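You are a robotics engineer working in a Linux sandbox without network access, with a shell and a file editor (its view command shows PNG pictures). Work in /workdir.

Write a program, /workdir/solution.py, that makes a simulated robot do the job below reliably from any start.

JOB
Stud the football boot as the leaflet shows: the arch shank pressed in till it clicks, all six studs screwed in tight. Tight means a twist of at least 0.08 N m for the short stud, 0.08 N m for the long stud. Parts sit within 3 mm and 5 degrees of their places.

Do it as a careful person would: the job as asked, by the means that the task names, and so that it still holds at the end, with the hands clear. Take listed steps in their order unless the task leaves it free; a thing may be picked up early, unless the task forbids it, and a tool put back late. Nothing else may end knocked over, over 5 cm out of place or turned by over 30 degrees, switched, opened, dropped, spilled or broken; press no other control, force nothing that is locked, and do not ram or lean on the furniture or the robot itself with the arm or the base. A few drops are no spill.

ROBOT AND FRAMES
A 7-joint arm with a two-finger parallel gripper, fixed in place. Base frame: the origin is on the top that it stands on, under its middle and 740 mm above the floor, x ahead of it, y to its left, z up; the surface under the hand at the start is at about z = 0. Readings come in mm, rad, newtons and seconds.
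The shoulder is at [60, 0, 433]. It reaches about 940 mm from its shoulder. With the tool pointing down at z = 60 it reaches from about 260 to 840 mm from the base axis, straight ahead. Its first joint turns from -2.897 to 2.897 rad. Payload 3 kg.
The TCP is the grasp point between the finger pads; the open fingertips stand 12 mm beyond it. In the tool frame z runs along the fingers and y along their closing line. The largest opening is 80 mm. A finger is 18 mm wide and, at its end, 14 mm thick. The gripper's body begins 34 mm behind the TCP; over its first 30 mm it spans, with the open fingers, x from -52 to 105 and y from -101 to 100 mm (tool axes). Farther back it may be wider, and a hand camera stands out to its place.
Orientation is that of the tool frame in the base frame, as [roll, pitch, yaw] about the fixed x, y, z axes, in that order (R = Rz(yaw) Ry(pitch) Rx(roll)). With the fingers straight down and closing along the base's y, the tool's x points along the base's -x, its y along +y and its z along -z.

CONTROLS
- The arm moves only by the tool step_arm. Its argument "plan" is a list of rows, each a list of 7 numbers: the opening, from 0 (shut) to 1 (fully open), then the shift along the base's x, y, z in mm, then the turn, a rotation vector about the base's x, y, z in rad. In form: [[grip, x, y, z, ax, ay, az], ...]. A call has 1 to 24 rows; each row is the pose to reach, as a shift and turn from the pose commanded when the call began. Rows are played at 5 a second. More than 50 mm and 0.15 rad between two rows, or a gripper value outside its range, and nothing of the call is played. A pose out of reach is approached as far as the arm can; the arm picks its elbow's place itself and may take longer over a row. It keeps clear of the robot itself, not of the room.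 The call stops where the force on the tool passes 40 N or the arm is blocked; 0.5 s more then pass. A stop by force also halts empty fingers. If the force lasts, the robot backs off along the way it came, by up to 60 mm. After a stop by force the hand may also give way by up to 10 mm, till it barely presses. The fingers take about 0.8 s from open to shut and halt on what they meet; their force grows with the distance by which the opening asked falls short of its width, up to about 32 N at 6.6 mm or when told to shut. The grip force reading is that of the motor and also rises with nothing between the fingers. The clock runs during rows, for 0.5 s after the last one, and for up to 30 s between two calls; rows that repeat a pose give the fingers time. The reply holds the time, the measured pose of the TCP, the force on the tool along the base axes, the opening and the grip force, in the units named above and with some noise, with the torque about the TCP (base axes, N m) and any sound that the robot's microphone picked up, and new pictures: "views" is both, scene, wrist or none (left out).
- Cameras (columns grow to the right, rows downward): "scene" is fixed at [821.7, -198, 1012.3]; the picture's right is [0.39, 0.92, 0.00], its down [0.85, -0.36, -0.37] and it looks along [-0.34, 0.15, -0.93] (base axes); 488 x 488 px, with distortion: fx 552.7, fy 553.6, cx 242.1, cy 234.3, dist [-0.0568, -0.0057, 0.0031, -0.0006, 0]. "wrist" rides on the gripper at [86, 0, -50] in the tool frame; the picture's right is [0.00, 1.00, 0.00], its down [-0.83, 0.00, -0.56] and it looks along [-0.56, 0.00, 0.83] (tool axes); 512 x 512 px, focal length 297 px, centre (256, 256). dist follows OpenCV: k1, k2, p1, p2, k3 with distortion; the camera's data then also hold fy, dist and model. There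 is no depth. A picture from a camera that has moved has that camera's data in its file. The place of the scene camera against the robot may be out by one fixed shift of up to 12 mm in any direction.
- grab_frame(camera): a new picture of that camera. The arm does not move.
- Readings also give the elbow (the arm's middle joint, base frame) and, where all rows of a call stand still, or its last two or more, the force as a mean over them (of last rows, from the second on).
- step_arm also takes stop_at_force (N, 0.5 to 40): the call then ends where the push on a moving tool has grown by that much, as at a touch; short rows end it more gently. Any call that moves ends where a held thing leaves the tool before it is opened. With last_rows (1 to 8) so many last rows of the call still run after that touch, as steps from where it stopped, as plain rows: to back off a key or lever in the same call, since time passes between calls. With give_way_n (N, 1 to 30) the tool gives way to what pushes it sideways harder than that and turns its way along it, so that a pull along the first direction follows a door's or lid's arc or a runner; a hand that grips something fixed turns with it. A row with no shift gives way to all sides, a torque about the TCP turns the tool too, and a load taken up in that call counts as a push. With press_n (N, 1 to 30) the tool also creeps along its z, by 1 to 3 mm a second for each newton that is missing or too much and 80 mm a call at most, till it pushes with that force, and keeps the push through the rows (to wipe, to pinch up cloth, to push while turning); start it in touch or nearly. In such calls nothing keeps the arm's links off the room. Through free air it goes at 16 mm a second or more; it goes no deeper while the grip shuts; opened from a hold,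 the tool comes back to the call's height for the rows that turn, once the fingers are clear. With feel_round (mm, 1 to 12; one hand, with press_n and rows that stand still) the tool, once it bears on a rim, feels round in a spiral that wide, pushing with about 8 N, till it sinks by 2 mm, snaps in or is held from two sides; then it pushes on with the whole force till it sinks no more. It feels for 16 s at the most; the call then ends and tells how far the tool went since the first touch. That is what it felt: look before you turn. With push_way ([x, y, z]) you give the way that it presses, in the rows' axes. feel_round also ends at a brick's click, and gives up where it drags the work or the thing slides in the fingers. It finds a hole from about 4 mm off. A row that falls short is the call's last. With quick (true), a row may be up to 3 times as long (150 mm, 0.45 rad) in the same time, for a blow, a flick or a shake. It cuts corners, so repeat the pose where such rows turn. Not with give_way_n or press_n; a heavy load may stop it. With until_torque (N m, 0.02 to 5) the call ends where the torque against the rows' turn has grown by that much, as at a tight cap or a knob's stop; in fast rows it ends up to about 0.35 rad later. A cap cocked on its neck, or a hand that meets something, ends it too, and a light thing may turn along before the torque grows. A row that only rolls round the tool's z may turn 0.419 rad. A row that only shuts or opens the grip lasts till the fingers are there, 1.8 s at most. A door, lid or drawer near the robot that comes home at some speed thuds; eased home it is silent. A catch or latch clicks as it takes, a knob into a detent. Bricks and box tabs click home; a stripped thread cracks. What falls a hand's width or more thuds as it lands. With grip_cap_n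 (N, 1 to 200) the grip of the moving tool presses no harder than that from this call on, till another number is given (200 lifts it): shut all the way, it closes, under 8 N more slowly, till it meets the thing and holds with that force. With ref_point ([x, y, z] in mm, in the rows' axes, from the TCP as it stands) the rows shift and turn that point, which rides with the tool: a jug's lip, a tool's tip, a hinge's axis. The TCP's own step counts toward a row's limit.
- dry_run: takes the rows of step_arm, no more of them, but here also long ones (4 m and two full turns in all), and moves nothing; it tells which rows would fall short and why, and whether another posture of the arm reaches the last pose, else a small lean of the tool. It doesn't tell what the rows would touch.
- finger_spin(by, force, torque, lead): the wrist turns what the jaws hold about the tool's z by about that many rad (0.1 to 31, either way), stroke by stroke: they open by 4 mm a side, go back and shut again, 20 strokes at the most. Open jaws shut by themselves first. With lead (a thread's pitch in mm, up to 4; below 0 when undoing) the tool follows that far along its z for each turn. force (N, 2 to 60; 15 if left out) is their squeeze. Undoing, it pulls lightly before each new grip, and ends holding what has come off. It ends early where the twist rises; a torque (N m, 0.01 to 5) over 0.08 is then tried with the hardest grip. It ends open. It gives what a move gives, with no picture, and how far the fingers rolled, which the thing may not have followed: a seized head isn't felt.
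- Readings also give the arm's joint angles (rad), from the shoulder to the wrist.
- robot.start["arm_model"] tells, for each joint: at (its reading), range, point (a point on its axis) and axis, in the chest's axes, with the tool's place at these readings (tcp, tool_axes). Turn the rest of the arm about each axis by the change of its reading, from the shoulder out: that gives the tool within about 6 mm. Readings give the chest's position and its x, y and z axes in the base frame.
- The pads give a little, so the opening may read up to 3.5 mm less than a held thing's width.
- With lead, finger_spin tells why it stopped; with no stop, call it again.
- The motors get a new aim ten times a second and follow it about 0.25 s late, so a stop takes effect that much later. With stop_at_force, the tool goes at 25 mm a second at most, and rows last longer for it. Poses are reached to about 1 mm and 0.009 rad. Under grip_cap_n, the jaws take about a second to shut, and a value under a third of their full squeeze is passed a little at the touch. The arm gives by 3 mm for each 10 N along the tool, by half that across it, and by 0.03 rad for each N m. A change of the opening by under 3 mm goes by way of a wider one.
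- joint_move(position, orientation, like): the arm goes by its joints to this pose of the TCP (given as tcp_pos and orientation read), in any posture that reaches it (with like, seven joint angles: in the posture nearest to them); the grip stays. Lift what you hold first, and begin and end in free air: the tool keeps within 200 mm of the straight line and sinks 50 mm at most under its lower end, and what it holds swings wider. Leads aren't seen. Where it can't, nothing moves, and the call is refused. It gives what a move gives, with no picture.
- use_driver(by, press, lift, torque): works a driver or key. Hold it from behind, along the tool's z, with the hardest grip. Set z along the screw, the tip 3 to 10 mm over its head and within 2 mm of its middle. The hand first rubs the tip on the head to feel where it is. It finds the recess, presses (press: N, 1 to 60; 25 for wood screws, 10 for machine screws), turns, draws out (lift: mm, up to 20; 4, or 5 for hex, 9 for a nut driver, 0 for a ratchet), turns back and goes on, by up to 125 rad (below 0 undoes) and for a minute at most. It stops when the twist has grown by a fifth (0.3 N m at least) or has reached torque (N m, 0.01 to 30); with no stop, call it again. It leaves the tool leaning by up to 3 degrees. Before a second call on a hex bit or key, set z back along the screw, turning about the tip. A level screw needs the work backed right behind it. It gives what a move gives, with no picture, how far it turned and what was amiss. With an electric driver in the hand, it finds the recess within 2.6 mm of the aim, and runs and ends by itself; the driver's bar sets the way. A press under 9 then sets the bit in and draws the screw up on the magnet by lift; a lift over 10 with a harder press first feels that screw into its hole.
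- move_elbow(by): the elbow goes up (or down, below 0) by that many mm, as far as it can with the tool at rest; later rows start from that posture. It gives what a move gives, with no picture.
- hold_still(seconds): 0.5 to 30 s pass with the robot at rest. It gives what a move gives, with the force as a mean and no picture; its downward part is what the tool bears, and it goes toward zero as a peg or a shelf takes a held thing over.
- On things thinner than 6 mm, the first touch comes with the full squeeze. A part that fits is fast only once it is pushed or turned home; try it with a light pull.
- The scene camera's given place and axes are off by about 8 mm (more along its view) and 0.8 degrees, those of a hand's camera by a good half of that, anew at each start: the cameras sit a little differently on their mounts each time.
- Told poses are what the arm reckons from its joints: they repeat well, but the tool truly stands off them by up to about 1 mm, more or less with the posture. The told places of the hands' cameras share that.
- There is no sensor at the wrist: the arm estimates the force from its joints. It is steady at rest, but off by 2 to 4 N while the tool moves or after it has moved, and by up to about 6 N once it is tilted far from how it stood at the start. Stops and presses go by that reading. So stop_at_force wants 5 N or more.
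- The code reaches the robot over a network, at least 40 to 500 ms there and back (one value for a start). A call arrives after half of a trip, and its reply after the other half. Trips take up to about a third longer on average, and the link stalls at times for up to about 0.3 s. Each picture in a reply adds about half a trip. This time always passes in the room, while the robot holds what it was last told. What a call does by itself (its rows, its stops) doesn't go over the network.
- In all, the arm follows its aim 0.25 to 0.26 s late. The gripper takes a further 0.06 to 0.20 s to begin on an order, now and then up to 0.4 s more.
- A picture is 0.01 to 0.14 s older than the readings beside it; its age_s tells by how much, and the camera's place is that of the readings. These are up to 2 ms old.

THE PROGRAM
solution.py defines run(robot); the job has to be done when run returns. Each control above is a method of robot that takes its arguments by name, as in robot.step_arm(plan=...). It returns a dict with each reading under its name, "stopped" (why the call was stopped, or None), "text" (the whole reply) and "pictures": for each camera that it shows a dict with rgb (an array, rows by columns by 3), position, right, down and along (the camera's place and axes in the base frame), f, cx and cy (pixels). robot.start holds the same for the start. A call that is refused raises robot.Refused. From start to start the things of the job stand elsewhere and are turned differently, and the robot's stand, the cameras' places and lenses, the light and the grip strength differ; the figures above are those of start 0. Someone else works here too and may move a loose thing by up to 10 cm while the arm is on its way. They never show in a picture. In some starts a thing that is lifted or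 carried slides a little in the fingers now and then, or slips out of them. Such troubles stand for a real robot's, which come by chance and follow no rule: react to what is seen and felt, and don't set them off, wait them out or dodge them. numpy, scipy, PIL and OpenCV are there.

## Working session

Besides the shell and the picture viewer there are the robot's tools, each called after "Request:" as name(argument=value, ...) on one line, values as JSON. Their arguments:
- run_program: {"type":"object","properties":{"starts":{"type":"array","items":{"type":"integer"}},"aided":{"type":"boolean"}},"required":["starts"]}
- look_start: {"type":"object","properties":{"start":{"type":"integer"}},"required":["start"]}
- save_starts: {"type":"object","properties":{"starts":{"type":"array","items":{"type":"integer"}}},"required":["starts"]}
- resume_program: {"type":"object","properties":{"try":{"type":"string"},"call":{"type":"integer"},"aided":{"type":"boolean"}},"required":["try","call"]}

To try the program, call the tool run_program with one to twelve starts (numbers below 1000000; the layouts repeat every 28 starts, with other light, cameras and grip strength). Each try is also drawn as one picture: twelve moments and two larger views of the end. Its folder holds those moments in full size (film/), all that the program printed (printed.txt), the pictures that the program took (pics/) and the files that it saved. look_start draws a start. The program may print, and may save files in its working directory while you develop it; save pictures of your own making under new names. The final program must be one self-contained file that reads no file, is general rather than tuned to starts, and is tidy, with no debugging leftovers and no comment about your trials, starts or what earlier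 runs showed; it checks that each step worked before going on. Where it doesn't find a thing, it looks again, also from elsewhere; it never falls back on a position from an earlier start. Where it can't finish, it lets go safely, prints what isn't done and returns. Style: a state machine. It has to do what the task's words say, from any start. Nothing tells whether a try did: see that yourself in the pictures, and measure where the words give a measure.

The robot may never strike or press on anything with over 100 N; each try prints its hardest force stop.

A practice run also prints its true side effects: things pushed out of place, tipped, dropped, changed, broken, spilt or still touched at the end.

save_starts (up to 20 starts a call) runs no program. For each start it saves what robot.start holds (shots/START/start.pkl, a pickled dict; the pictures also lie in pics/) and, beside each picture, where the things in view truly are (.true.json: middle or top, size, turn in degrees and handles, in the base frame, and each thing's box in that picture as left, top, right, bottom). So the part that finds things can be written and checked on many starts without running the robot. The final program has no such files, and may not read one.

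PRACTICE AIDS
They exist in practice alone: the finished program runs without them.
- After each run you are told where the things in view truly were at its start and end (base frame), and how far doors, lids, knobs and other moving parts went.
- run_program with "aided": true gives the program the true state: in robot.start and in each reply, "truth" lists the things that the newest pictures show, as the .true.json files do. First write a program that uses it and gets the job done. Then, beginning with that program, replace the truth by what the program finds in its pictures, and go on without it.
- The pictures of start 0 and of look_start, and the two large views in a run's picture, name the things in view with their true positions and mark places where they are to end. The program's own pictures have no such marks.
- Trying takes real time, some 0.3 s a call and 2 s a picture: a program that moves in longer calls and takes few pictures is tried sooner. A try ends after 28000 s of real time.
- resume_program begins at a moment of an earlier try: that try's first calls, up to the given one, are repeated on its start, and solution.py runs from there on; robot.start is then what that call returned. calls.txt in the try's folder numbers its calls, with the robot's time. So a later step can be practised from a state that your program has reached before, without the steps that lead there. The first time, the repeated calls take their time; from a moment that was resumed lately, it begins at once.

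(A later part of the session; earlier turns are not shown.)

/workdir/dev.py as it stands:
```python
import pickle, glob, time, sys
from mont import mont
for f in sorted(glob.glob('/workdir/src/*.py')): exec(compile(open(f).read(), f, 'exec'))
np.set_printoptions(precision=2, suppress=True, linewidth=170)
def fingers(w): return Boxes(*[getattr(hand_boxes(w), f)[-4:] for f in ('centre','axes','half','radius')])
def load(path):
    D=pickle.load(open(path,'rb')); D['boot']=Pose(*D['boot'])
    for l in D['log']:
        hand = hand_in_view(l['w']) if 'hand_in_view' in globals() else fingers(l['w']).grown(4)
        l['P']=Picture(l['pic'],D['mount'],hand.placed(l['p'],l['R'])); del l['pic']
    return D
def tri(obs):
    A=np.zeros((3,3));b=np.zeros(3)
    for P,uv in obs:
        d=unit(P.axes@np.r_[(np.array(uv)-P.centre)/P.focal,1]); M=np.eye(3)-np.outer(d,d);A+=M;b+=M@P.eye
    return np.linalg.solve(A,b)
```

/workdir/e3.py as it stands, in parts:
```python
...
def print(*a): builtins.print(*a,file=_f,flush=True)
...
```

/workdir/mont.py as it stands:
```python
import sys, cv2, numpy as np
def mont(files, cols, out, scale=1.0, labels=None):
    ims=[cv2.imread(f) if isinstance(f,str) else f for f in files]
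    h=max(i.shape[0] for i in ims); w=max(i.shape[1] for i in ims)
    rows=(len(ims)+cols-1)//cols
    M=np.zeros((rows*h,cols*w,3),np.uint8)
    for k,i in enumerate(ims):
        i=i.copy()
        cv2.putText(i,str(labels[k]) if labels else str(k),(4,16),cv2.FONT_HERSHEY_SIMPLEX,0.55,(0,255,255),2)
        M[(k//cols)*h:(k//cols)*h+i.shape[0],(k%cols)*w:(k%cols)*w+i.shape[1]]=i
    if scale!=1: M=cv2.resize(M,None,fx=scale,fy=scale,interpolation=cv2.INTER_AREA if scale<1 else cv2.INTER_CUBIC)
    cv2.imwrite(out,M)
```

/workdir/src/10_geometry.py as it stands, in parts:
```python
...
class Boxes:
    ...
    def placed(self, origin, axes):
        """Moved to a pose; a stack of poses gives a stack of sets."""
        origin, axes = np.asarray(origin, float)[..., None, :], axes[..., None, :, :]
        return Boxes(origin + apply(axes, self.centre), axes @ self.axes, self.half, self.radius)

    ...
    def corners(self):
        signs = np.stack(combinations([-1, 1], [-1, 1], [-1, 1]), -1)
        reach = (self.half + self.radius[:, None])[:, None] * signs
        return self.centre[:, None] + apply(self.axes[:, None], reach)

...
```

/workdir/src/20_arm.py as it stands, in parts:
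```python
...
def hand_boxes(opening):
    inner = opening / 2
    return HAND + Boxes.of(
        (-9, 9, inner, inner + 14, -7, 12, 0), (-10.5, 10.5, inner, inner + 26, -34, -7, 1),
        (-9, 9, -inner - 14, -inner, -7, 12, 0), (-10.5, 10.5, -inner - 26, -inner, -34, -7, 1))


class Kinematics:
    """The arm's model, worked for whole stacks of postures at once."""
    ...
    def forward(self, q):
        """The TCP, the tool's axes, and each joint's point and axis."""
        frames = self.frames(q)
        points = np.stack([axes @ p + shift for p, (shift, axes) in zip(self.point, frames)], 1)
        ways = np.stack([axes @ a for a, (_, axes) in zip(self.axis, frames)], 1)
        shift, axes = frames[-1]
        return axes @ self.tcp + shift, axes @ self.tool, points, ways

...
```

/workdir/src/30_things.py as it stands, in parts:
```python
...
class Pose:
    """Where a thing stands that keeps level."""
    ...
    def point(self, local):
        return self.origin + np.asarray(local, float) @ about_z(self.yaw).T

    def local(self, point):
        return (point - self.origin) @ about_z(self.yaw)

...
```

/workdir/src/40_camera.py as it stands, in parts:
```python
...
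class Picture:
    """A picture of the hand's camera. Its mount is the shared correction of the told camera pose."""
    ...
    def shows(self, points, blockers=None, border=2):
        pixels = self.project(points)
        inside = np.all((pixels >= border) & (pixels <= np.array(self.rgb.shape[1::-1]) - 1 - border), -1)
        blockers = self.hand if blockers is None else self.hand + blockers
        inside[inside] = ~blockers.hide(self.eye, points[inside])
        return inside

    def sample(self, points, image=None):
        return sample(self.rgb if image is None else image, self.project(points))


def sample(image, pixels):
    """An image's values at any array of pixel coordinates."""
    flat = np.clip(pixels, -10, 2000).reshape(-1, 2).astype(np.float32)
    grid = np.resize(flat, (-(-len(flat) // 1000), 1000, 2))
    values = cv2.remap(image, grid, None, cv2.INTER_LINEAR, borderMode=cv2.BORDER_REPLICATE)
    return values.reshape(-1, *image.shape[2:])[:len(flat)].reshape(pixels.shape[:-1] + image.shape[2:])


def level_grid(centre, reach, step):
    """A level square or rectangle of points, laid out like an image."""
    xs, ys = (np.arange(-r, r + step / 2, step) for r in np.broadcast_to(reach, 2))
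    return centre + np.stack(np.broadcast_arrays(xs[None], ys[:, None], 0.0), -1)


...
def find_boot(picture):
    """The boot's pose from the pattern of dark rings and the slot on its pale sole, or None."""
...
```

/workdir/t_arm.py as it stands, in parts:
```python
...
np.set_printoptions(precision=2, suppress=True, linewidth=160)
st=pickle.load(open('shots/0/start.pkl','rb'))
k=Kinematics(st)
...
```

Request:
run_program(starts=[1,2,8,11,12,13,15,16,18,21,23,24], aided=true)

```text
start 1: the program ran to its end; ended at 157 s after 86 calls; force stops 0; side effects: none; picture: runs/009_start1/film.png
truly, at the start (base frame, mm): arch shank middle [277.0, 296.0, 6.0], turned 90.0 degrees; short stud middle [693.0, 450.0, 10.0], turned -83.0 degrees; short stud middle [533.0, 390.0, 10.0], turned 44.0 degrees; short stud middle [792.0, 263.0, 10.0], turned 41.0 degrees; short stud middle [664.0, 209.0, 10.0], turned -52.0 degrees; long stud middle [389.0, 175.0, 11.0], turned 129.0 degrees; long stud middle [521.0, 179.0, 11.0], turned -124.0 degrees
truly, at the end (base frame, mm): arch shank middle [277.0, 296.0, 6.0], turned 90.0 degrees; short stud middle [693.0, 450.0, 10.0], turned -83.0 degrees; short stud middle [533.0, 390.0, 10.0], turned 44.0 degrees; short stud middle [792.0, 263.0, 10.0], turned 41.0 degrees; short stud middle [664.0, 209.0, 10.0], turned -52.0 degrees; long stud middle [389.0, 175.0, 11.0], turned 129.0 degrees; long stud middle [521.0, 179.0, 11.0], turned -124.0 degrees; long oak holder middle [689.0, 393.0, 7.0], turned -2.0 degrees; short oak holder middle [190.0, 325.0, 7.0], turned 0.0 degrees; leaflet middle [440.0, 546.0, 133.0], turned 2.0 degrees

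start 2: the program crashed; ended at 9 s after 7 calls; force stops 1, the hardest at 40 N; side effects: none; picture: runs/009_start2/film.png
truly, at the start (base frame, mm): arch shank middle [60.0, -296.0, 6.0], turned 7.0 degrees; short stud middle [251.0, -273.0, 10.0], turned -129.0 degrees; short stud middle [302.0, -335.0, 9.0], turned 20.0 degrees; short stud middle [316.0, -722.0, 10.0], turned -11.0 degrees; long stud middle [69.0, -387.0, 11.0], turned -93.0 degrees; long stud middle [144.0, -525.0, 11.0], turned -155.0 degrees
truly, at the end (base frame, mm): arch shank middle [60.0, -296.0, 6.0], turned 7.0 degrees; short stud middle [251.0, -273.0, 10.0], turned -129.0 degrees; short stud middle [348.0, -448.0, 10.0], turned -141.0 degrees; short stud middle [302.0, -335.0, 9.0], turned 20.0 degrees; short stud middle [316.0, -722.0, 10.0], turned -11.0 degrees; long stud middle [69.0, -387.0, 11.0], turned -93.0 degrees; long stud middle [144.0, -525.0, 11.0], turned -155.0 degrees; leaflet middle [390.0, -167.0, 133.0], turned -47.0 degrees
Traceback (most recent call last):
  File "solution.py", line 572, in run
    try: collect(c, robot)
         ~~~~~~~^^^^^^^^^^
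  File "solution.py", line 581, in collect
    boot = find_boot(pic)
  File "solution.py", line 480, in find_boot
    grid = level_grid(picture.on_level(picture.centre, SOLE_HEIGHT), 350, 1.0)
                      ^^^^^^^^^^^^^^^^
AttributeError: 'NoneType' object has no attribute 'on_level'

During handling of the above exception, another exception occurred:

Traceback (most recent call last):
  File "solution.py", line 573, in run
    finally: pickle.dump(dict(log=c.log, truth=list(c.truth.values()), start=robot.start, boot=(c.boot.origin, c.boot.yaw), mount=c.mount), open('log.pkl', 'wb'))
                                                                                                ^^^^^^
AttributeError: 'C' object has no attribute 'boot'. Did you mean: 'robot'?

start 8: the program ran to its end; ended at 166 s after 85 calls; force stops 0; side effects: none; picture: runs/009_start8/film.png
truly, at the start (base frame, mm): arch shank middle [303.0, -289.0, 6.0], turned 21.0 degrees; short stud middle [526.0, -245.0, 10.0], turned 138.0 degrees; short stud middle [885.0, -83.0, 10.0], turned -173.0 degrees; long stud middle [309.0, -57.0, 11.0], turned 61.0 degrees; long stud middle [408.0, -261.0, 11.0], turned 79.0 degrees
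truly, at the end (base frame, mm): arch shank middle [303.0, -289.0, 6.0], turned 21.0 degrees; short stud middle [526.0, -245.0, 10.0], turned 138.0 degrees; short stud middle [885.0, -83.0, 10.0], turned -173.0 degrees; long stud middle [309.0, -57.0, 11.0], turned 61.0 degrees; long stud middle [408.0, -261.0, 11.0], turned 79.0 degrees; short oak holder middle [190.0, -75.0, 7.0], turned 0.0 degrees; long oak holder middle [710.0, -115.0, 7.0], turned 0.0 degrees; leaflet middle [457.0, 161.0, 133.0], turned -1.0 degrees

start 11: the program ran to its end; ended at 134 s after 68 calls; force stops 0; side effects: none; picture: runs/009_start11/film.png
truly, at the start (base frame, mm): arch shank middle [79.0, 338.0, 6.0], turned 141.0 degrees; short stud middle [554.0, 286.0, 17.0], turned -27.0 degrees; short stud middle [603.0, 222.0, 10.0], turned 16.0 degrees; short stud middle [480.0, 375.0, 10.0], turned 53.0 degrees; short stud middle [575.0, 380.0, 10.0], turned 169.0 degrees; long stud middle [485.0, 155.0, 11.0], turned 63.0 degrees; long stud middle [300.0, 134.0, 11.0], turned 83.0 degrees; leaflet middle [510.0, 528.0, 133.0], turned -3.0 degrees; short oak holder middle [190.0, 325.0, 7.0], turned 0.0 degrees
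truly, at the end (base frame, mm): short stud middle [554.0, 286.0, 17.0], turned -27.0 degrees; short stud middle [603.0, 222.0, 10.0], turned 16.0 degrees; short stud middle [575.0, 380.0, 10.0], turned 169.0 degrees; long stud middle [485.0, 155.0, 11.0], turned 63.0 degrees; long stud middle [300.0, 134.0, 11.0], turned 83.0 degrees; leaflet middle [510.0, 528.0, 133.0], turned -3.0 degrees; long oak holder middle [710.0, 285.0, 7.0], turned 0.0 degrees

start 12: the program crashed; ended at 18 s after 12 calls; force stops 1, the hardest at 40 N; side effects: none; picture: runs/009_start12/film.png
truly, at the start (base frame, mm): arch shank middle [269.0, 309.0, 6.0], turned 107.0 degrees; short stud middle [516.0, 46.0, 10.0], turned 179.0 degrees; short stud middle [577.0, 358.0, 10.0], turned -81.0 degrees; short stud middle [535.0, 194.0, 10.0], turned -80.0 degrees; short stud middle [811.0, 221.0, 10.0], turned -88.0 degrees; long stud middle [321.0, 130.0, 11.0], turned 133.0 degrees; long stud middle [384.0, 347.0, 11.0], turned -146.0 degrees; leaflet middle [383.0, 518.0, 133.0], turned 3.0 degrees; short oak holder middle [140.0, 275.0, 7.0], turned 0.0 degrees
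truly, at the end (base frame, mm): arch shank middle [269.0, 309.0, 6.0], turned 107.0 degrees; short stud middle [516.0, 46.0, 10.0], turned 179.0 degrees; short stud middle [577.0, 358.0, 10.0], turned -81.0 degrees; short stud middle [535.0, 194.0, 10.0], turned -80.0 degrees; short stud middle [811.0, 221.0, 10.0], turned -88.0 degrees; long stud middle [321.0, 130.0, 11.0], turned 133.0 degrees; long stud middle [384.0, 347.0, 11.0], turned -146.0 degrees
Traceback (most recent call last):
  File "solution.py", line 572, in run
    try: collect(c, robot)
         ~~~~~~~^^^^^^^^^^
  File "solution.py", line 581, in collect
    boot = find_boot(pic)
  File "solution.py", line 480, in find_boot
    grid = level_grid(picture.on_level(picture.centre, SOLE_HEIGHT), 350, 1.0)
                      ^^^^^^^^^^^^^^^^
AttributeError: 'NoneType' object has no attribute 'on_level'

During handling of the above exception, another exception occurred:

Traceback (most recent call last):
  File "solution.py", line 573, in run
    finally: pickle.dump(dict(log=c.log, truth=list(c.truth.values()), start=robot.start, boot=(c.boot.origin, c.boot.yaw), mount=c.mount), open('log.pkl', 'wb'))
                                                                                                ^^^^^^
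AttributeError: 'C' object has no attribute 'boot'. Did you mean: 'robot'?

start 13: the program ran to its end; ended at 146 s after 81 calls; force stops 0; side effects: none; picture: runs/009_start13/film.png
truly, at the start (base frame, mm): arch shank middle [282.0, 277.0, 6.0], turned 83.0 degrees; short stud middle [707.0, 295.0, 10.0], turned -159.0 degrees; short stud middle [423.0, 127.0, 10.0], turned -38.0 degrees; short stud middle [632.0, 296.0, 10.0], turned 15.0 degrees; short stud middle [827.0, 246.0, 10.0], turned -95.0 degrees; long stud middle [346.0, 89.0, 9.0], turned 29.0 degrees; long stud middle [270.0, 11.0, 11.0], turned 80.0 degrees; leaflet middle [494.0, 466.0, 133.0], turned 0.0 degrees; short oak holder middle [190.0, 225.0, 7.0], turned 0.0 degrees; long oak holder middle [710.0, 185.0, 7.0], turned 0.0 degrees
truly, at the end (base frame, mm): short stud middle [707.0, 295.0, 10.0], turned -159.0 degrees; short stud middle [423.0, 127.0, 10.0], turned -38.0 degrees; short stud middle [632.0, 296.0, 10.0], turned 15.0 degrees; short stud middle [827.0, 246.0, 10.0], turned -95.0 degrees; long stud middle [346.0, 89.0, 9.0], turned 29.0 degrees; long stud middle [270.0, 11.0, 11.0], turned 80.0 degrees; short oak holder middle [190.0, 225.0, 7.0], turned 0.0 degrees

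start 15: the program ran to its end; ended at 166 s after 109 calls; force stops 0; side effects: none; picture: runs/009_start15/film.png
truly, at the start (base frame, mm): arch shank middle [532.0, 119.0, 6.0], turned 173.0 degrees; short stud middle [328.0, 177.0, 10.0], turned -127.0 degrees; short stud middle [192.0, -18.0, 10.0], turned 90.0 degrees; short stud middle [179.0, -292.0, 10.0], turned -173.0 degrees; long stud middle [457.0, -41.0, 11.0], turned -73.0 degrees; long stud middle [416.0, 203.0, 11.0], turned -102.0 degrees; leaflet middle [557.0, -159.0, 133.0], turned -131.0 degrees; long oak holder middle [194.0, -138.0, 7.0], turned -135.0 degrees
truly, at the end (base frame, mm): arch shank middle [532.0, 119.0, 6.0], turned 173.0 degrees; short stud middle [328.0, 177.0, 10.0], turned -127.0 degrees; short stud middle [192.0, -18.0, 10.0], turned 90.0 degrees; long stud middle [457.0, -41.0, 11.0], turned -73.0 degrees; long stud middle [416.0, 203.0, 11.0], turned -102.0 degrees; short oak holder middle [590.0, 202.0, 7.0], turned -135.0 degrees; leaflet middle [557.0, -159.0, 133.0], turned -131.0 degrees; long oak holder middle [194.0, -138.0, 7.0], turned -135.0 degrees

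start 16: the program ran to its end; ended at 158 s after 84 calls; force stops 0; side effects: none; picture: runs/009_start16/film.png
truly, at the start (base frame, mm): arch shank middle [31.0, 394.0, 6.0], turned 132.0 degrees; short stud middle [296.0, 419.0, 10.0], turned 165.0 degrees; short stud middle [292.0, 550.0, 10.0], turned -134.0 degrees; short stud middle [187.0, 558.0, 10.0], turned 41.0 degrees; short stud middle [255.0, 634.0, 9.0], turned 112.0 degrees; long stud middle [253.0, 400.0, 11.0], turned 0.0 degrees; long stud middle [243.0, 293.0, 11.0], turned 7.0 degrees
truly, at the end (base frame, mm): arch shank middle [31.0, 394.0, 6.0], turned 132.0 degrees; short stud middle [296.0, 419.0, 10.0], turned 165.0 degrees; long stud middle [253.0, 400.0, 11.0], turned 0.0 degrees; long stud middle [243.0, 293.0, 11.0], turned 7.0 degrees; leaflet middle [43.0, 625.0, 133.0], turned 45.0 degrees; long oak holder middle [377.0, 675.0, 7.0], turned 53.0 degrees

start 18: the program ran to its end; ended at 192 s after 108 calls; force stops 0; side effects: none; picture: runs/009_start18/film.png
truly, at the start (base frame, mm): arch shank middle [305.0, 115.0, 6.0], turned 119.0 degrees; short stud middle [649.0, 214.0, 10.0], turned -141.0 degrees; short stud middle [609.0, 357.0, 10.0], turned -14.0 degrees; short stud middle [552.0, 362.0, 10.0], turned -173.0 degrees; short stud middle [729.0, 153.0, 10.0], turned -74.0 degrees; long stud middle [397.0, 340.0, 11.0], turned -75.0 degrees; long stud middle [536.0, 203.0, 11.0], turned -73.0 degrees; leaflet middle [445.0, 551.0, 133.0], turned 8.0 degrees
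truly, at the end (base frame, mm): arch shank middle [305.0, 115.0, 6.0], turned 119.0 degrees; short stud middle [649.0, 214.0, 10.0], turned -141.0 degrees; short stud middle [609.0, 357.0, 10.0], turned -14.0 degrees; short stud middle [552.0, 362.0, 10.0], turned -173.0 degrees; short stud middle [729.0, 153.0, 10.0], turned -74.0 degrees; long stud middle [397.0, 340.0, 11.0], turned -75.0 degrees; long stud middle [536.0, 203.0, 11.0], turned -73.0 degrees; leaflet middle [445.0, 551.0, 133.0], turned 8.0 degrees; long oak holder middle [760.0, 285.0, 7.0], turned 0.0 degrees; short oak holder middle [240.0, 325.0, 7.0], turned 0.0 degrees

start 21: the program ran to its end; ended at 98 s after 60 calls; force stops 0; side effects: none; picture: runs/009_start21/film.png
truly, at the start (base frame, mm): arch shank middle [367.0, 134.0, 6.0], turned 121.0 degrees; short stud middle [551.0, 128.0, 10.0], turned 96.0 degrees; short stud middle [665.0, 117.0, 10.0], turned -153.0 degrees; short stud middle [866.0, 242.0, 10.0], turned -171.0 degrees; short stud middle [656.0, 202.0, 10.0], turned -122.0 degrees; long stud middle [267.0, 381.0, 11.0], turned 170.0 degrees; long stud middle [290.0, 315.0, 11.0], turned -30.0 degrees
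truly, at the end (base frame, mm): arch shank middle [367.0, 134.0, 6.0], turned 121.0 degrees; short stud middle [551.0, 128.0, 10.0], turned 96.0 degrees; short stud middle [665.0, 117.0, 10.0], turned -153.0 degrees; short stud middle [866.0, 242.0, 10.0], turned -171.0 degrees; short stud middle [656.0, 202.0, 10.0], turned -122.0 degrees; long stud middle [326.0, 351.0, 9.0], turned -117.0 degrees; long stud middle [290.0, 315.0, 11.0], turned -30.0 degrees; short oak holder middle [190.0, 325.0, 7.0], turned 0.0 degrees; leaflet middle [505.0, 549.0, 133.0], turned 3.0 degrees

start 23: the program ran to its end; ended at 126 s after 70 calls; force stops 0; side effects: none; picture: runs/009_start23/film.png
truly, at the start (base frame, mm): arch shank middle [309.0, -170.0, 6.0], turned 114.0 degrees; short stud middle [313.0, -435.0, 10.0], turned 65.0 degrees; short stud middle [438.0, -466.0, 10.0], turned 15.0 degrees; long stud middle [227.0, -201.0, 11.0], turned -153.0 degrees; long stud middle [318.0, -204.0, 11.0], turned -29.0 degrees
truly, at the end (base frame, mm): arch shank middle [309.0, -170.0, 6.0], turned 114.0 degrees; short stud middle [313.0, -435.0, 10.0], turned 65.0 degrees; short stud middle [438.0, -466.0, 10.0], turned 15.0 degrees; long stud middle [227.0, -201.0, 11.0], turned -153.0 degrees; long stud middle [318.0, -204.0, 11.0], turned -29.0 degrees; short oak holder middle [223.0, -117.0, 7.0], turned -45.0 degrees; leaflet middle [539.0, -122.0, 133.0], turned -43.0 degrees; long oak holder middle [562.0, -512.0, 7.0], turned -45.0 degrees

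start 24: the program ran to its end; ended at 148 s after 92 calls; force stops 0; side effects: none; picture: runs/009_start24/film.png
truly, at the start (base frame, mm): arch shank middle [222.0, 306.0, 6.0], turned -109.0 degrees; short stud middle [693.0, 309.0, 10.0], turned 151.0 degrees; short stud middle [356.0, 391.0, 10.0], turned -46.0 degrees; short stud middle [438.0, 654.0, 10.0], turned -61.0 degrees; short stud middle [597.0, 414.0, 10.0], turned -102.0 degrees; long stud middle [397.0, 186.0, 11.0], turned -40.0 degrees; long stud middle [332.0, 176.0, 9.0], turned -36.0 degrees; leaflet middle [203.0, 515.0, 133.0], turned 42.0 degrees
truly, at the end (base frame, mm): arch shank middle [222.0, 306.0, 6.0], turned -109.0 degrees; short stud middle [693.0, 309.0, 10.0], turned 151.0 degrees; short stud middle [597.0, 414.0, 10.0], turned -102.0 degrees; long stud middle [397.0, 186.0, 11.0], turned -40.0 degrees; long stud middle [332.0, 176.0, 9.0], turned -36.0 degrees; short oak holder middle [284.0, 126.0, 7.0], turned 54.0 degrees; leaflet middle [203.0, 515.0, 133.0], turned 42.0 degrees; long oak holder middle [583.0, 491.0, 7.0], turned 45.0 degrees
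```

```bash
cd /workdir; grep -H -E "TROUBLE|no view|^boot" runs/009*/notes.txt | cut -c1-190 | grep -v "128.3 \]"
```

```text
runs/009_start1/notes.txt:boot Pose(origin=array([439.77, 284.57, 128.56]), yaw=np.float64(-0.00025742522632204784)) 21 [1.4 1.4 4.1] [-5.33 -0.94  9.73]
runs/009_start1/notes.txt:boot Pose(origin=array([440.03, 284.4 , 128.22]), yaw=np.float64(-0.0005115978966294174)) 49 [1.36 0.98 3.81] [-6.2  -1.69  9.64]
runs/009_start1/notes.txt:TROUBLE close joint_move was refused: it found no way there; nothing moved [-0.07  0.12  0.53  2.95 -1.24  0.35 -1.27] [-0.88  1.26  0.88  2.77 -2.71  0.78 -1.89]
runs/009_start1/notes.txt:TROUBLE close joint_move was refused: it found no way there; nothing moved [-0.84  1.21  0.88  2.77 -2.72  0.75 -1.82] [ 0.45  1.33  0.22  0.89  0.06  0.93 -1.62]
runs/009_start1/notes.txt:TROUBLE close joint_move was refused: it found no way there; nothing moved [-0.84  1.21  0.88  2.77 -2.72  0.75 -1.82] [ 0.46  1.32  0.2   0.89  0.08  0.93 -1.63]
runs/009_start1/notes.txt:TROUBLE close joint_move was refused: it found no way there; nothing moved [-0.84  1.21  0.88  2.77 -2.72  0.75 -1.82] [ 0.46  1.32  0.2   0.89  0.08  0.93 -1.63]
runs/009_start1/notes.txt:TROUBLE close joint_move was refused: it found no way there; nothing moved [-0.84  1.21  0.88  2.77 -2.72  0.75 -1.82] [ 0.48  1.32  0.16  0.89  0.13  0.93 -1.65]
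runs/009_start1/notes.txt:no view close
runs/009_start1/notes.txt:TROUBLE close joint_move was refused: it found no way there; nothing moved [-0.84  1.21  0.88  2.77 -2.72  0.75 -1.82] [ 0.45  1.33  0.22  0.89  0.06  0.93 -1.62]
runs/009_start11/notes.txt:TROUBLE find the arm did not get where it was sent: None [ 0.55 -0.   -0.28  2.17  0.42  1.43  0.64] [ 0.3  -0.   -0.02  2.17  0.42  1.43  0.64]
runs/009_start11/notes.txt:boot Pose(origin=array([439.73, 285.88, 128.66]), yaw=np.float64(0.000660009293476462)) 21 [-6.83  3.73  5.97] [ 2.56 -4.76  2.18]
runs/009_start11/notes.txt:boot Pose(origin=array([439.95, 285.45, 128.74]), yaw=np.float64(0.0001469474795002215)) 49 [-7.17  4.09  5.51] [ 2.57 -4.57  2.62]
runs/009_start12/notes.txt:TROUBLE find the arm did not get where it was sent: the force on the tool passed its limit at 40 N (the readings are from after the stop); the commanded pose is no
runs/009_start12/notes.txt:TROUBLE find the arm did not get where it was sent: the arm was blocked (hand on something outside); the commanded pose is now the measured one [1.33 0.21 0.14 1.9
runs/009_start12/notes.txt:TROUBLE find the arm did not get where it was sent: the arm was blocked (hand on something outside); the commanded pose is now the measured one [1.33 0.21 0.14 1.9
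runs/009_start12/notes.txt:TROUBLE find the arm did not get where it was sent: the arm was blocked (hand on something outside); the commanded pose is now the measured one [1.33 0.21 0.15 1.9
runs/009_start12/notes.txt:no view find
runs/009_start13/notes.txt:boot Pose(origin=array([441.64, 185.56, 128.57]), yaw=np.float64(-0.001682654694474025)) 25 [-2.02  2.29 -1.99] [-2.13 -0.72 -8.79]
runs/009_start13/notes.txt:boot Pose(origin=array([441.49, 184.78, 127.82]), yaw=np.float64(-0.001558885475575163)) 46 [-1.02  1.56 -1.33] [-3.03 -2.58 -8.53]
runs/009_start15/notes.txt:no view survey
runs/009_start15/notes.txt:boot Pose(origin=array([386.44,  52.87, 128.66]), yaw=np.float64(-2.3566851457081257)) 20 [-3.7   2.34  7.39] [-4.09 -3.92 -5.8 ]
runs/009_start15/notes.txt:boot Pose(origin=array([386.29,  53.05, 128.1 ]), yaw=np.float64(-2.356680688251013)) 49 [-3.56  2.25  7.63] [-4.81 -3.95 -6.08]
runs/009_start15/notes.txt:TROUBLE close joint_move was refused: it found no way there; nothing moved [-1.39  1.38  2.31  2.69 -0.72  1.93 -2.74] [-1.5   1.26  1.49  2.99 -1.49  1.49 -2.73]
runs/009_start15/notes.txt:TROUBLE close joint_move was refused: it found no way there; nothing moved [ 1.01 -0.61 -0.76  2.89 -1.24  1.45 -2.75] [ 1.65 -1.11 -1.62  3.   -1.43  1.35 -2.74]
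runs/009_start15/notes.txt:TROUBLE close joint_move was refused: it found no way there; nothing moved [ 1.01 -0.61 -0.76  2.89 -1.24  1.45 -2.75] [ 1.65 -1.11 -1.62  3.   -1.43  1.35 -2.74]
runs/009_start15/notes.txt:TROUBLE close joint_move was refused: it found no way there; nothing moved [ 1.01 -0.61 -0.76  2.89 -1.24  1.45 -2.75] [ 1.65 -1.11 -1.62  3.   -1.43  1.35 -2.74]
runs/009_start15/notes.txt:no view close
runs/009_start15/notes.txt:TROUBLE close joint_move was refused: it found no way there; nothing moved [ 1.01 -0.61 -0.76  2.89 -1.24  1.45 -2.75] [ 1.65 -1.11 -1.62  3.   -1.43  1.35 -2.74]
runs/009_start15/notes.txt:TROUBLE close joint_move was refused: it found no way there; nothing moved [ 1.01 -0.61 -0.76  2.89 -1.24  1.45 -2.75] [ 1.65 -1.11 -1.62  3.   -1.43  1.35 -2.74]
runs/009_start15/notes.txt:TROUBLE close joint_move was refused: it found no way there; nothing moved [ 1.01 -0.61 -0.76  2.89 -1.24  1.45 -2.75] [ 1.65 -1.11 -1.62  3.   -1.43  1.35 -2.74]
runs/009_start15/notes.txt:TROUBLE close joint_move was refused: it found no way there; nothing moved [ 1.01 -0.61 -0.76  2.89 -1.24  1.45 -2.75] [ 1.65 -1.11 -1.62  3.   -1.43  1.35 -2.74]
runs/009_start15/notes.txt:no view close
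runs/009_start16/notes.txt:TROUBLE survey joint_move was refused: it found no way there; nothing moved [ 1.68  0.33  0.07  1.86 -0.47  1.39 -0.68] [ 2.14  0.04  0.03  2.23 -0.25  1.42 -0.34]
runs/009_start16/notes.txt:TROUBLE survey joint_move was refused: it found no way there; nothing moved [ 1.68  0.33  0.07  1.86 -0.47  1.39 -0.68] [ 1.95  0.05  0.23  2.23 -0.25  1.42 -0.33]
runs/009_start16/notes.txt:TROUBLE survey joint_move was refused: it found no way there; nothing moved [ 1.68  0.33  0.07  1.86 -0.47  1.39 -0.68] [ 2.2   0.04 -0.03  2.23 -0.25  1.42 -0.34]
runs/009_start16/notes.txt:TROUBLE survey joint_move was refused: it found no way there; nothing moved [ 1.68  0.33  0.07  1.86 -0.47  1.39 -0.68] [ 1.9   0.05  0.28  2.23 -0.26  1.42 -0.33]
runs/009_start16/notes.txt:no view survey
runs/009_start16/notes.txt:boot Pose(origin=array([180.  , 442.62, 128.28]), yaw=np.float64(0.7843878003407244)) 18 [-0.34  6.31 -0.53] [ 6.2   4.3  12.07]
runs/009_start16/notes.txt:boot Pose(origin=array([179.95, 442.37, 128.57]), yaw=np.float64(0.7842634114910315)) 46 [-0.66  5.89 -1.17] [ 5.65  4.99 12.98]
runs/009_start18/notes.txt:boot Pose(origin=array([490.74, 285.63, 128.54]), yaw=np.float64(0.0002640240463281325)) 20 [-6.28 -0.18  4.95] [ 2.36  3.11 -7.44]
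runs/009_start18/notes.txt:boot Pose(origin=array([490.68, 285.39, 129.21]), yaw=np.float64(-0.00028081365692268946)) 49 [-4.74 -0.88  3.64] [ 0.37 -1.68 -7.05]
runs/009_start18/notes.txt:TROUBLE close joint_move was refused: it found no way there; nothing moved [ 2.13  0.68 -1.39  2.42  0.58  1.48  1.07] [ 1.26  0.61 -0.31  2.76  1.17  0.03  1.38]
runs/009_start2/notes.txt:TROUBLE find the arm did not get where it was sent: the force on the tool passed its limit at 40 N (the readings are from after the stop); the commanded pose is now
runs/009_start2/notes.txt:TROUBLE find the arm did not get where it was sent: the arm was blocked (hand on something outside); the commanded pose is now the measured one [-0.69 -0.36  0.31  
runs/009_start2/notes.txt:TROUBLE find the arm did not get where it was sent: the arm was blocked (hand on something outside); the commanded pose is now the measured one [-0.69 -0.36  0.31  
runs/009_start2/notes.txt:TROUBLE find the arm did not get where it was sent: the arm was blocked (hand on something outside); the commanded pose is now the measured one [-0.68 -0.36  0.31  
runs/009_start2/notes.txt:no view find
runs/009_start21/notes.txt:boot Pose(origin=array([440.05, 284.83, 128.12]), yaw=np.float64(-0.0023060306196567458)) 21 [-1.4   2.36 -2.08] [-1.7   7.43 -0.05]
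runs/009_start21/notes.txt:boot Pose(origin=array([440.33, 285.49, 128.07]), yaw=np.float64(-0.0011186357700819546)) 44 [-0.43  2.7  -2.61] [-2.61  3.99 -1.18]
runs/009_start23/notes.txt:boot Pose(origin=array([ 371.53, -322.37,  128.66]), yaw=np.float64(-0.7858872039181302)) 13 [-4.16  0.15  7.68] [-2.09  5.   10.45]
runs/009_start23/notes.txt:boot Pose(origin=array([ 371.52, -321.8 ,  128.73]), yaw=np.float64(-0.785965915069454)) 45 [-3.47 -0.9   7.36] [-5.98  4.49 10.78]
runs/009_start23/notes.txt:TROUBLE close joint_move was refused: it found no way there; nothing moved [-1.49  0.27  0.28  2.86 -1.29  0.08 -2.03] [-1.21  0.03  0.07  2.86  0.68  0.7   0.33]
runs/009_start23/notes.txt:TROUBLE close joint_move was refused: it found no way there; nothing moved [-1.49  0.27  0.28  2.86 -1.29  0.08 -2.03] [-1.14  0.03 -0.01  2.86  0.68  0.7   0.33]
runs/009_start23/notes.txt:TROUBLE close joint_move was refused: it found no way there; nothing moved [-1.49  0.27  0.28  2.86 -1.29  0.08 -2.03] [-1.4   0.03  0.26  2.86  0.67  0.7   0.33]
runs/009_start23/notes.txt:TROUBLE close joint_move was refused: it found no way there; nothing moved [-1.49  0.27  0.28  2.86 -1.29  0.08 -2.03] [-0.91  0.03 -0.23  2.86  0.69  0.71  0.32]
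runs/009_start23/notes.txt:no view close
runs/009_start24/notes.txt:boot Pose(origin=array([391.82, 301.24, 127.75]), yaw=np.float64(0.7843612942901896)) 48 [-3.28 -0.73 -1.14] [-10.47  -5.57  -3.78]
runs/009_start8/notes.txt:TROUBLE find the arm did not get where it was sent: None [-0.22 -0.01  0.52  2.17 -0.39  1.44 -0.61] [ 0.07 -0.01  0.23  2.17 -0.39  1.44 -0.61]
runs/009_start8/notes.txt:boot Pose(origin=array([ 439.42, -115.43,  128.9 ]), yaw=np.float64(-0.0019024369565611972)) 28 [ 3.41 -2.59 -6.62] [-1.51 -4.24 -3.98]
runs/009_start8/notes.txt:boot Pose(origin=array([ 439.24, -115.25,  128.15]), yaw=np.float64(-0.0019304684568179035)) 55 [ 3.27 -3.23 -6.47] [-3.67 -3.95 -3.93]
```

```bash
cd /workdir; cut -c1-330 runs/009_start2/notes.txt | head -5; cut -c1-330 runs/009_start12/notes.txt | head -7; ls runs/009_start2/film; python3 -c "
from mont import *
import glob
f=[sorted(glob.glob(f'runs/009_start{s}/film/*'))[-1] for s in (2,12)]+[sorted(glob.glob(f'runs/009_start{s}/pics/*wrist.png'))[-1] for s in (2,12)]
print(f); mont(f,4,'tmp/a.png',0.8)"
```

```text
aim [ 469.  -621.4  100. ]
find yaw 60 lean 34 d 480 [-1.07 -0.37  0.28  2.64 -0.67  0.81 -1.39] dq 0.012 clock 4.0 real 1.5
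TROUBLE find the arm did not get where it was sent: the force on the tool passed its limit at 40 N (the readings are from after the stop); the commanded pose is now the measured one [-0.69 -0.36  0.31  2.61 -0.63  0.91 -1.28] [-0.33 -0.35  0.37  2.58 -0.57  0.98 -1.21]
TROUBLE find the arm did not get where it was sent: the arm was blocked (hand on something outside); the commanded pose is now the measured one [-0.69 -0.36  0.31  2.61 -0.62  0.91 -1.28] [-0.27 -0.34  0.31  2.58 -0.6   1.   -1.19]
TROUBLE find the arm did not get where it was sent: the arm was blocked (hand on something outside); the commanded pose is now the measured one [-0.69 -0.36  0.31  2.61 -0.62  0.91 -1.28] [ 0.   -0.32  0.05  2.57 -0.68  1.05 -1.12]
aim [505.5  272.23 100.  ]
find yaw 300 lean 34 d 480 [ 0.56 -0.22 -0.3   2.45  0.56  1.14  1.02] dq 0.011 clock 2.2 real 0.9
find yaw 0 lean 34 d 480 [ 0.99 -0.    0.05  2.19  0.52  1.32  0.82] dq 0.079 clock 4.3 real 0.6
find yaw 300 lean 34 d 480 [-0.23  0.05 -0.22  2.1   0.33  1.51  0.49] dq 0.077 clock 9.0 real 1.8
TROUBLE find the arm did not get where it was sent: the force on the tool passed its limit at 40 N (the readings are from after the stop); the commanded pose is now the measured one [1.33 0.21 0.14 1.9  0.35 1.51 0.64] [1.58 0.24 0.23 1.86 0.35 1.5  0.67]
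TROUBLE find the arm did not get where it was sent: the arm was blocked (hand on something outside); the commanded pose is now the measured one [1.33 0.21 0.14 1.9  0.35 1.5  0.64] [1.53 0.24 0.29 1.86 0.34 1.49 0.68]
TROUBLE find the arm did not get where it was sent: the arm was blocked (hand on something outside); the commanded pose is now the measured one [1.33 0.21 0.14 1.9  0.35 1.5  0.64] [1.74 0.23 0.06 1.86 0.38 1.51 0.64]
00_0s.png
01_0s.png
02_0s.png
03_6s.png
04_6s.png
05_6s.png
06_6s.png
07_6s.png
08_6s.png
09_9s.png
10_9s.png
11_9s.png
['runs/009_start2/film/11_9s.png', 'runs/009_start12/film/11_18s.png', 'runs/009_start2/pics/003_wrist.png', 'runs/009_start12/pics/008_wrist.png']
```

View /workdir/runs/009_start2/film.png

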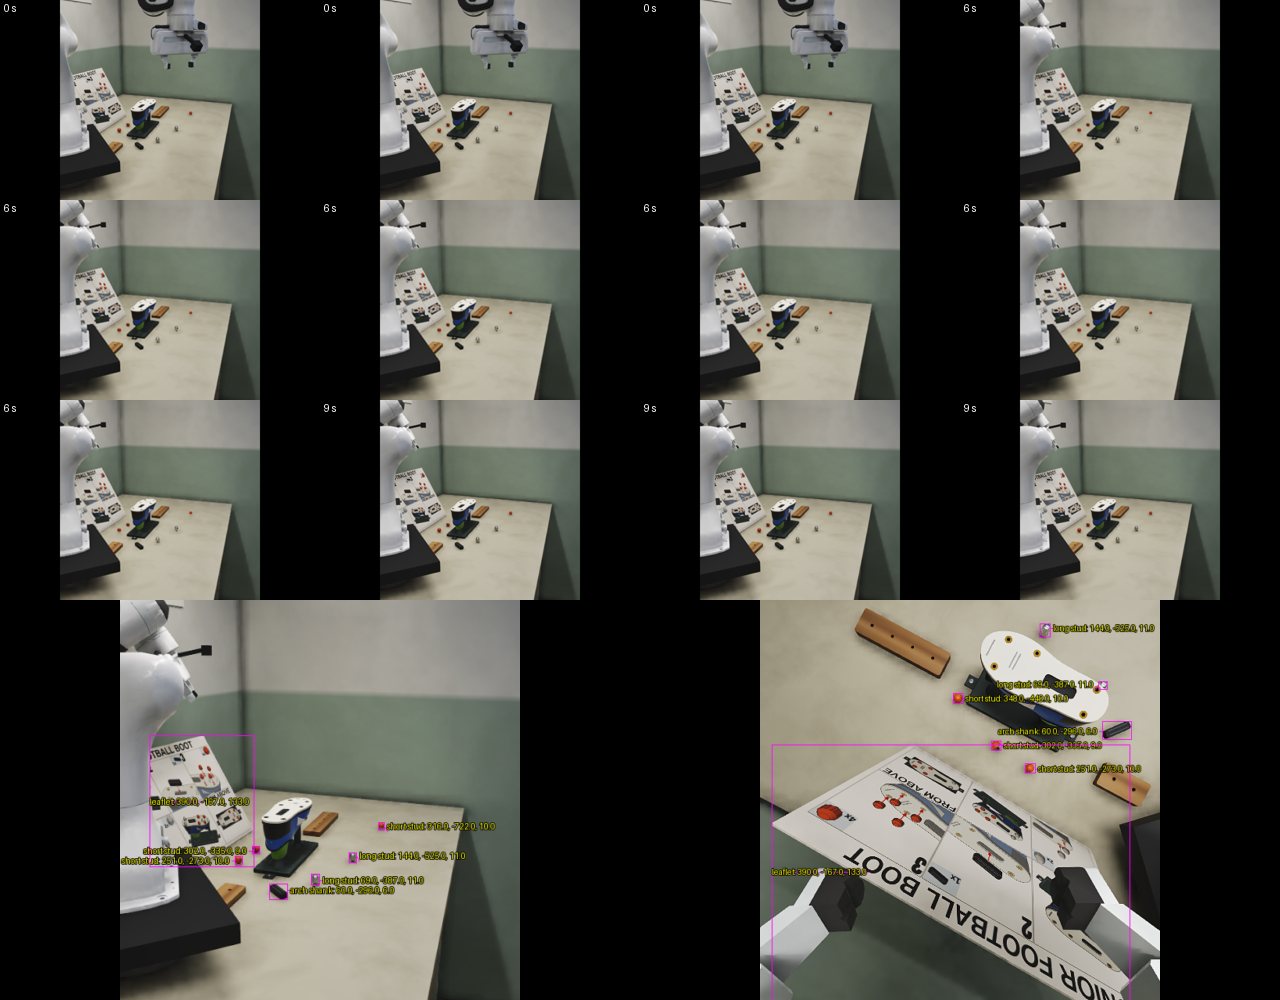

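```bash
cd /workdir; cat > t1.py <<'E'
from dev import *
import json
k=Kinematics(pickle.load(open('shots/0/start.pkl','rb')))
for q,boot in (([-0.69,-0.36,0.31,2.61,-0.63,0.91,-1.28],Pose(np.array([221,-392,0.]),-np.pi/4)),([1.33,0.21,0.14,1.9,0.35,1.51,0.64],Pose(np.array([390,235,0.]),0))):
    q=np.array([q]); p,R,P,A=k.forward(q); b=hand_boxes(80).placed(p[0],R[0]); c=boot.local(b.corners().reshape(-1,3)); print(p,c.min(0),c.max(0),boot.local(P[0,4:]))
ims=[]
for s in (2,12):
    f=sorted(glob.glob(f'runs/009_start{s}/pics/*wrist.png'))[1]
    d=json.load(open(f[:-3]+'json')); d['rgb']=cv2.imread(f)[...,::-1]; ims.append(cv2.imread(f))
    print(find_boot(Picture(d,np.zeros(6),None)))
# fused table maps in the boot frame
for f in sorted(glob.glob('runs/00[89]*/log.pkl')):
    try: D=load(f)
    except Exception: continue
    S=[l['P'] for l in D['log'] if l['name'] in('survey','find')]
    g=D['boot'].point(level_grid(np.array([0,0,-D['boot'].origin[2]]),[800,600],4.))[::-1]
    st=np.stack([np.where(P.shows(g)[...,None],P.sample(g),np.nan) for P in S])
    m=np.nan_to_num(np.nanmedian(st,0))[...,::-1].astype(np.uint8).copy()
    for y in range(0,301,25): cv2.line(m,(0,y),(8,y),(0,255,255),1); cv2.line(m,(196,y),(204,y),(0,255,255),1)
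    for x in range(0,401,25): cv2.line(m,(x,146),(x,154),(0,255,255),1)
    cv2.putText(m,f[9:16],(40,16),0,0.5,(0,255,255),1); ims.append(m)
mont(ims[:2],2,'tmp/b.png',0.8); mont(ims[2:],4,'tmp/a.png')
E
python3 t1.py 2>&1 | grep -v -i -E "warn|nanmedian"
```

```text
[[ 413.81 -224.58  389.24]] [-125.25  197.48  374.14] [110.04 400.35 560.33] [[-101.4   297.8   574.93]
 [-101.4   297.8   574.93]
 [  -8.87  303.95  472.05]]
[[ 42.76 512.09 387.7 ]] [-418.5   198.73  371.75] [-196.73  428.07  559.37] [[-271.41  279.75  599.42]
 [-271.41  279.75  599.42]
 [-306.38  315.82  470.35]]
None
None
```

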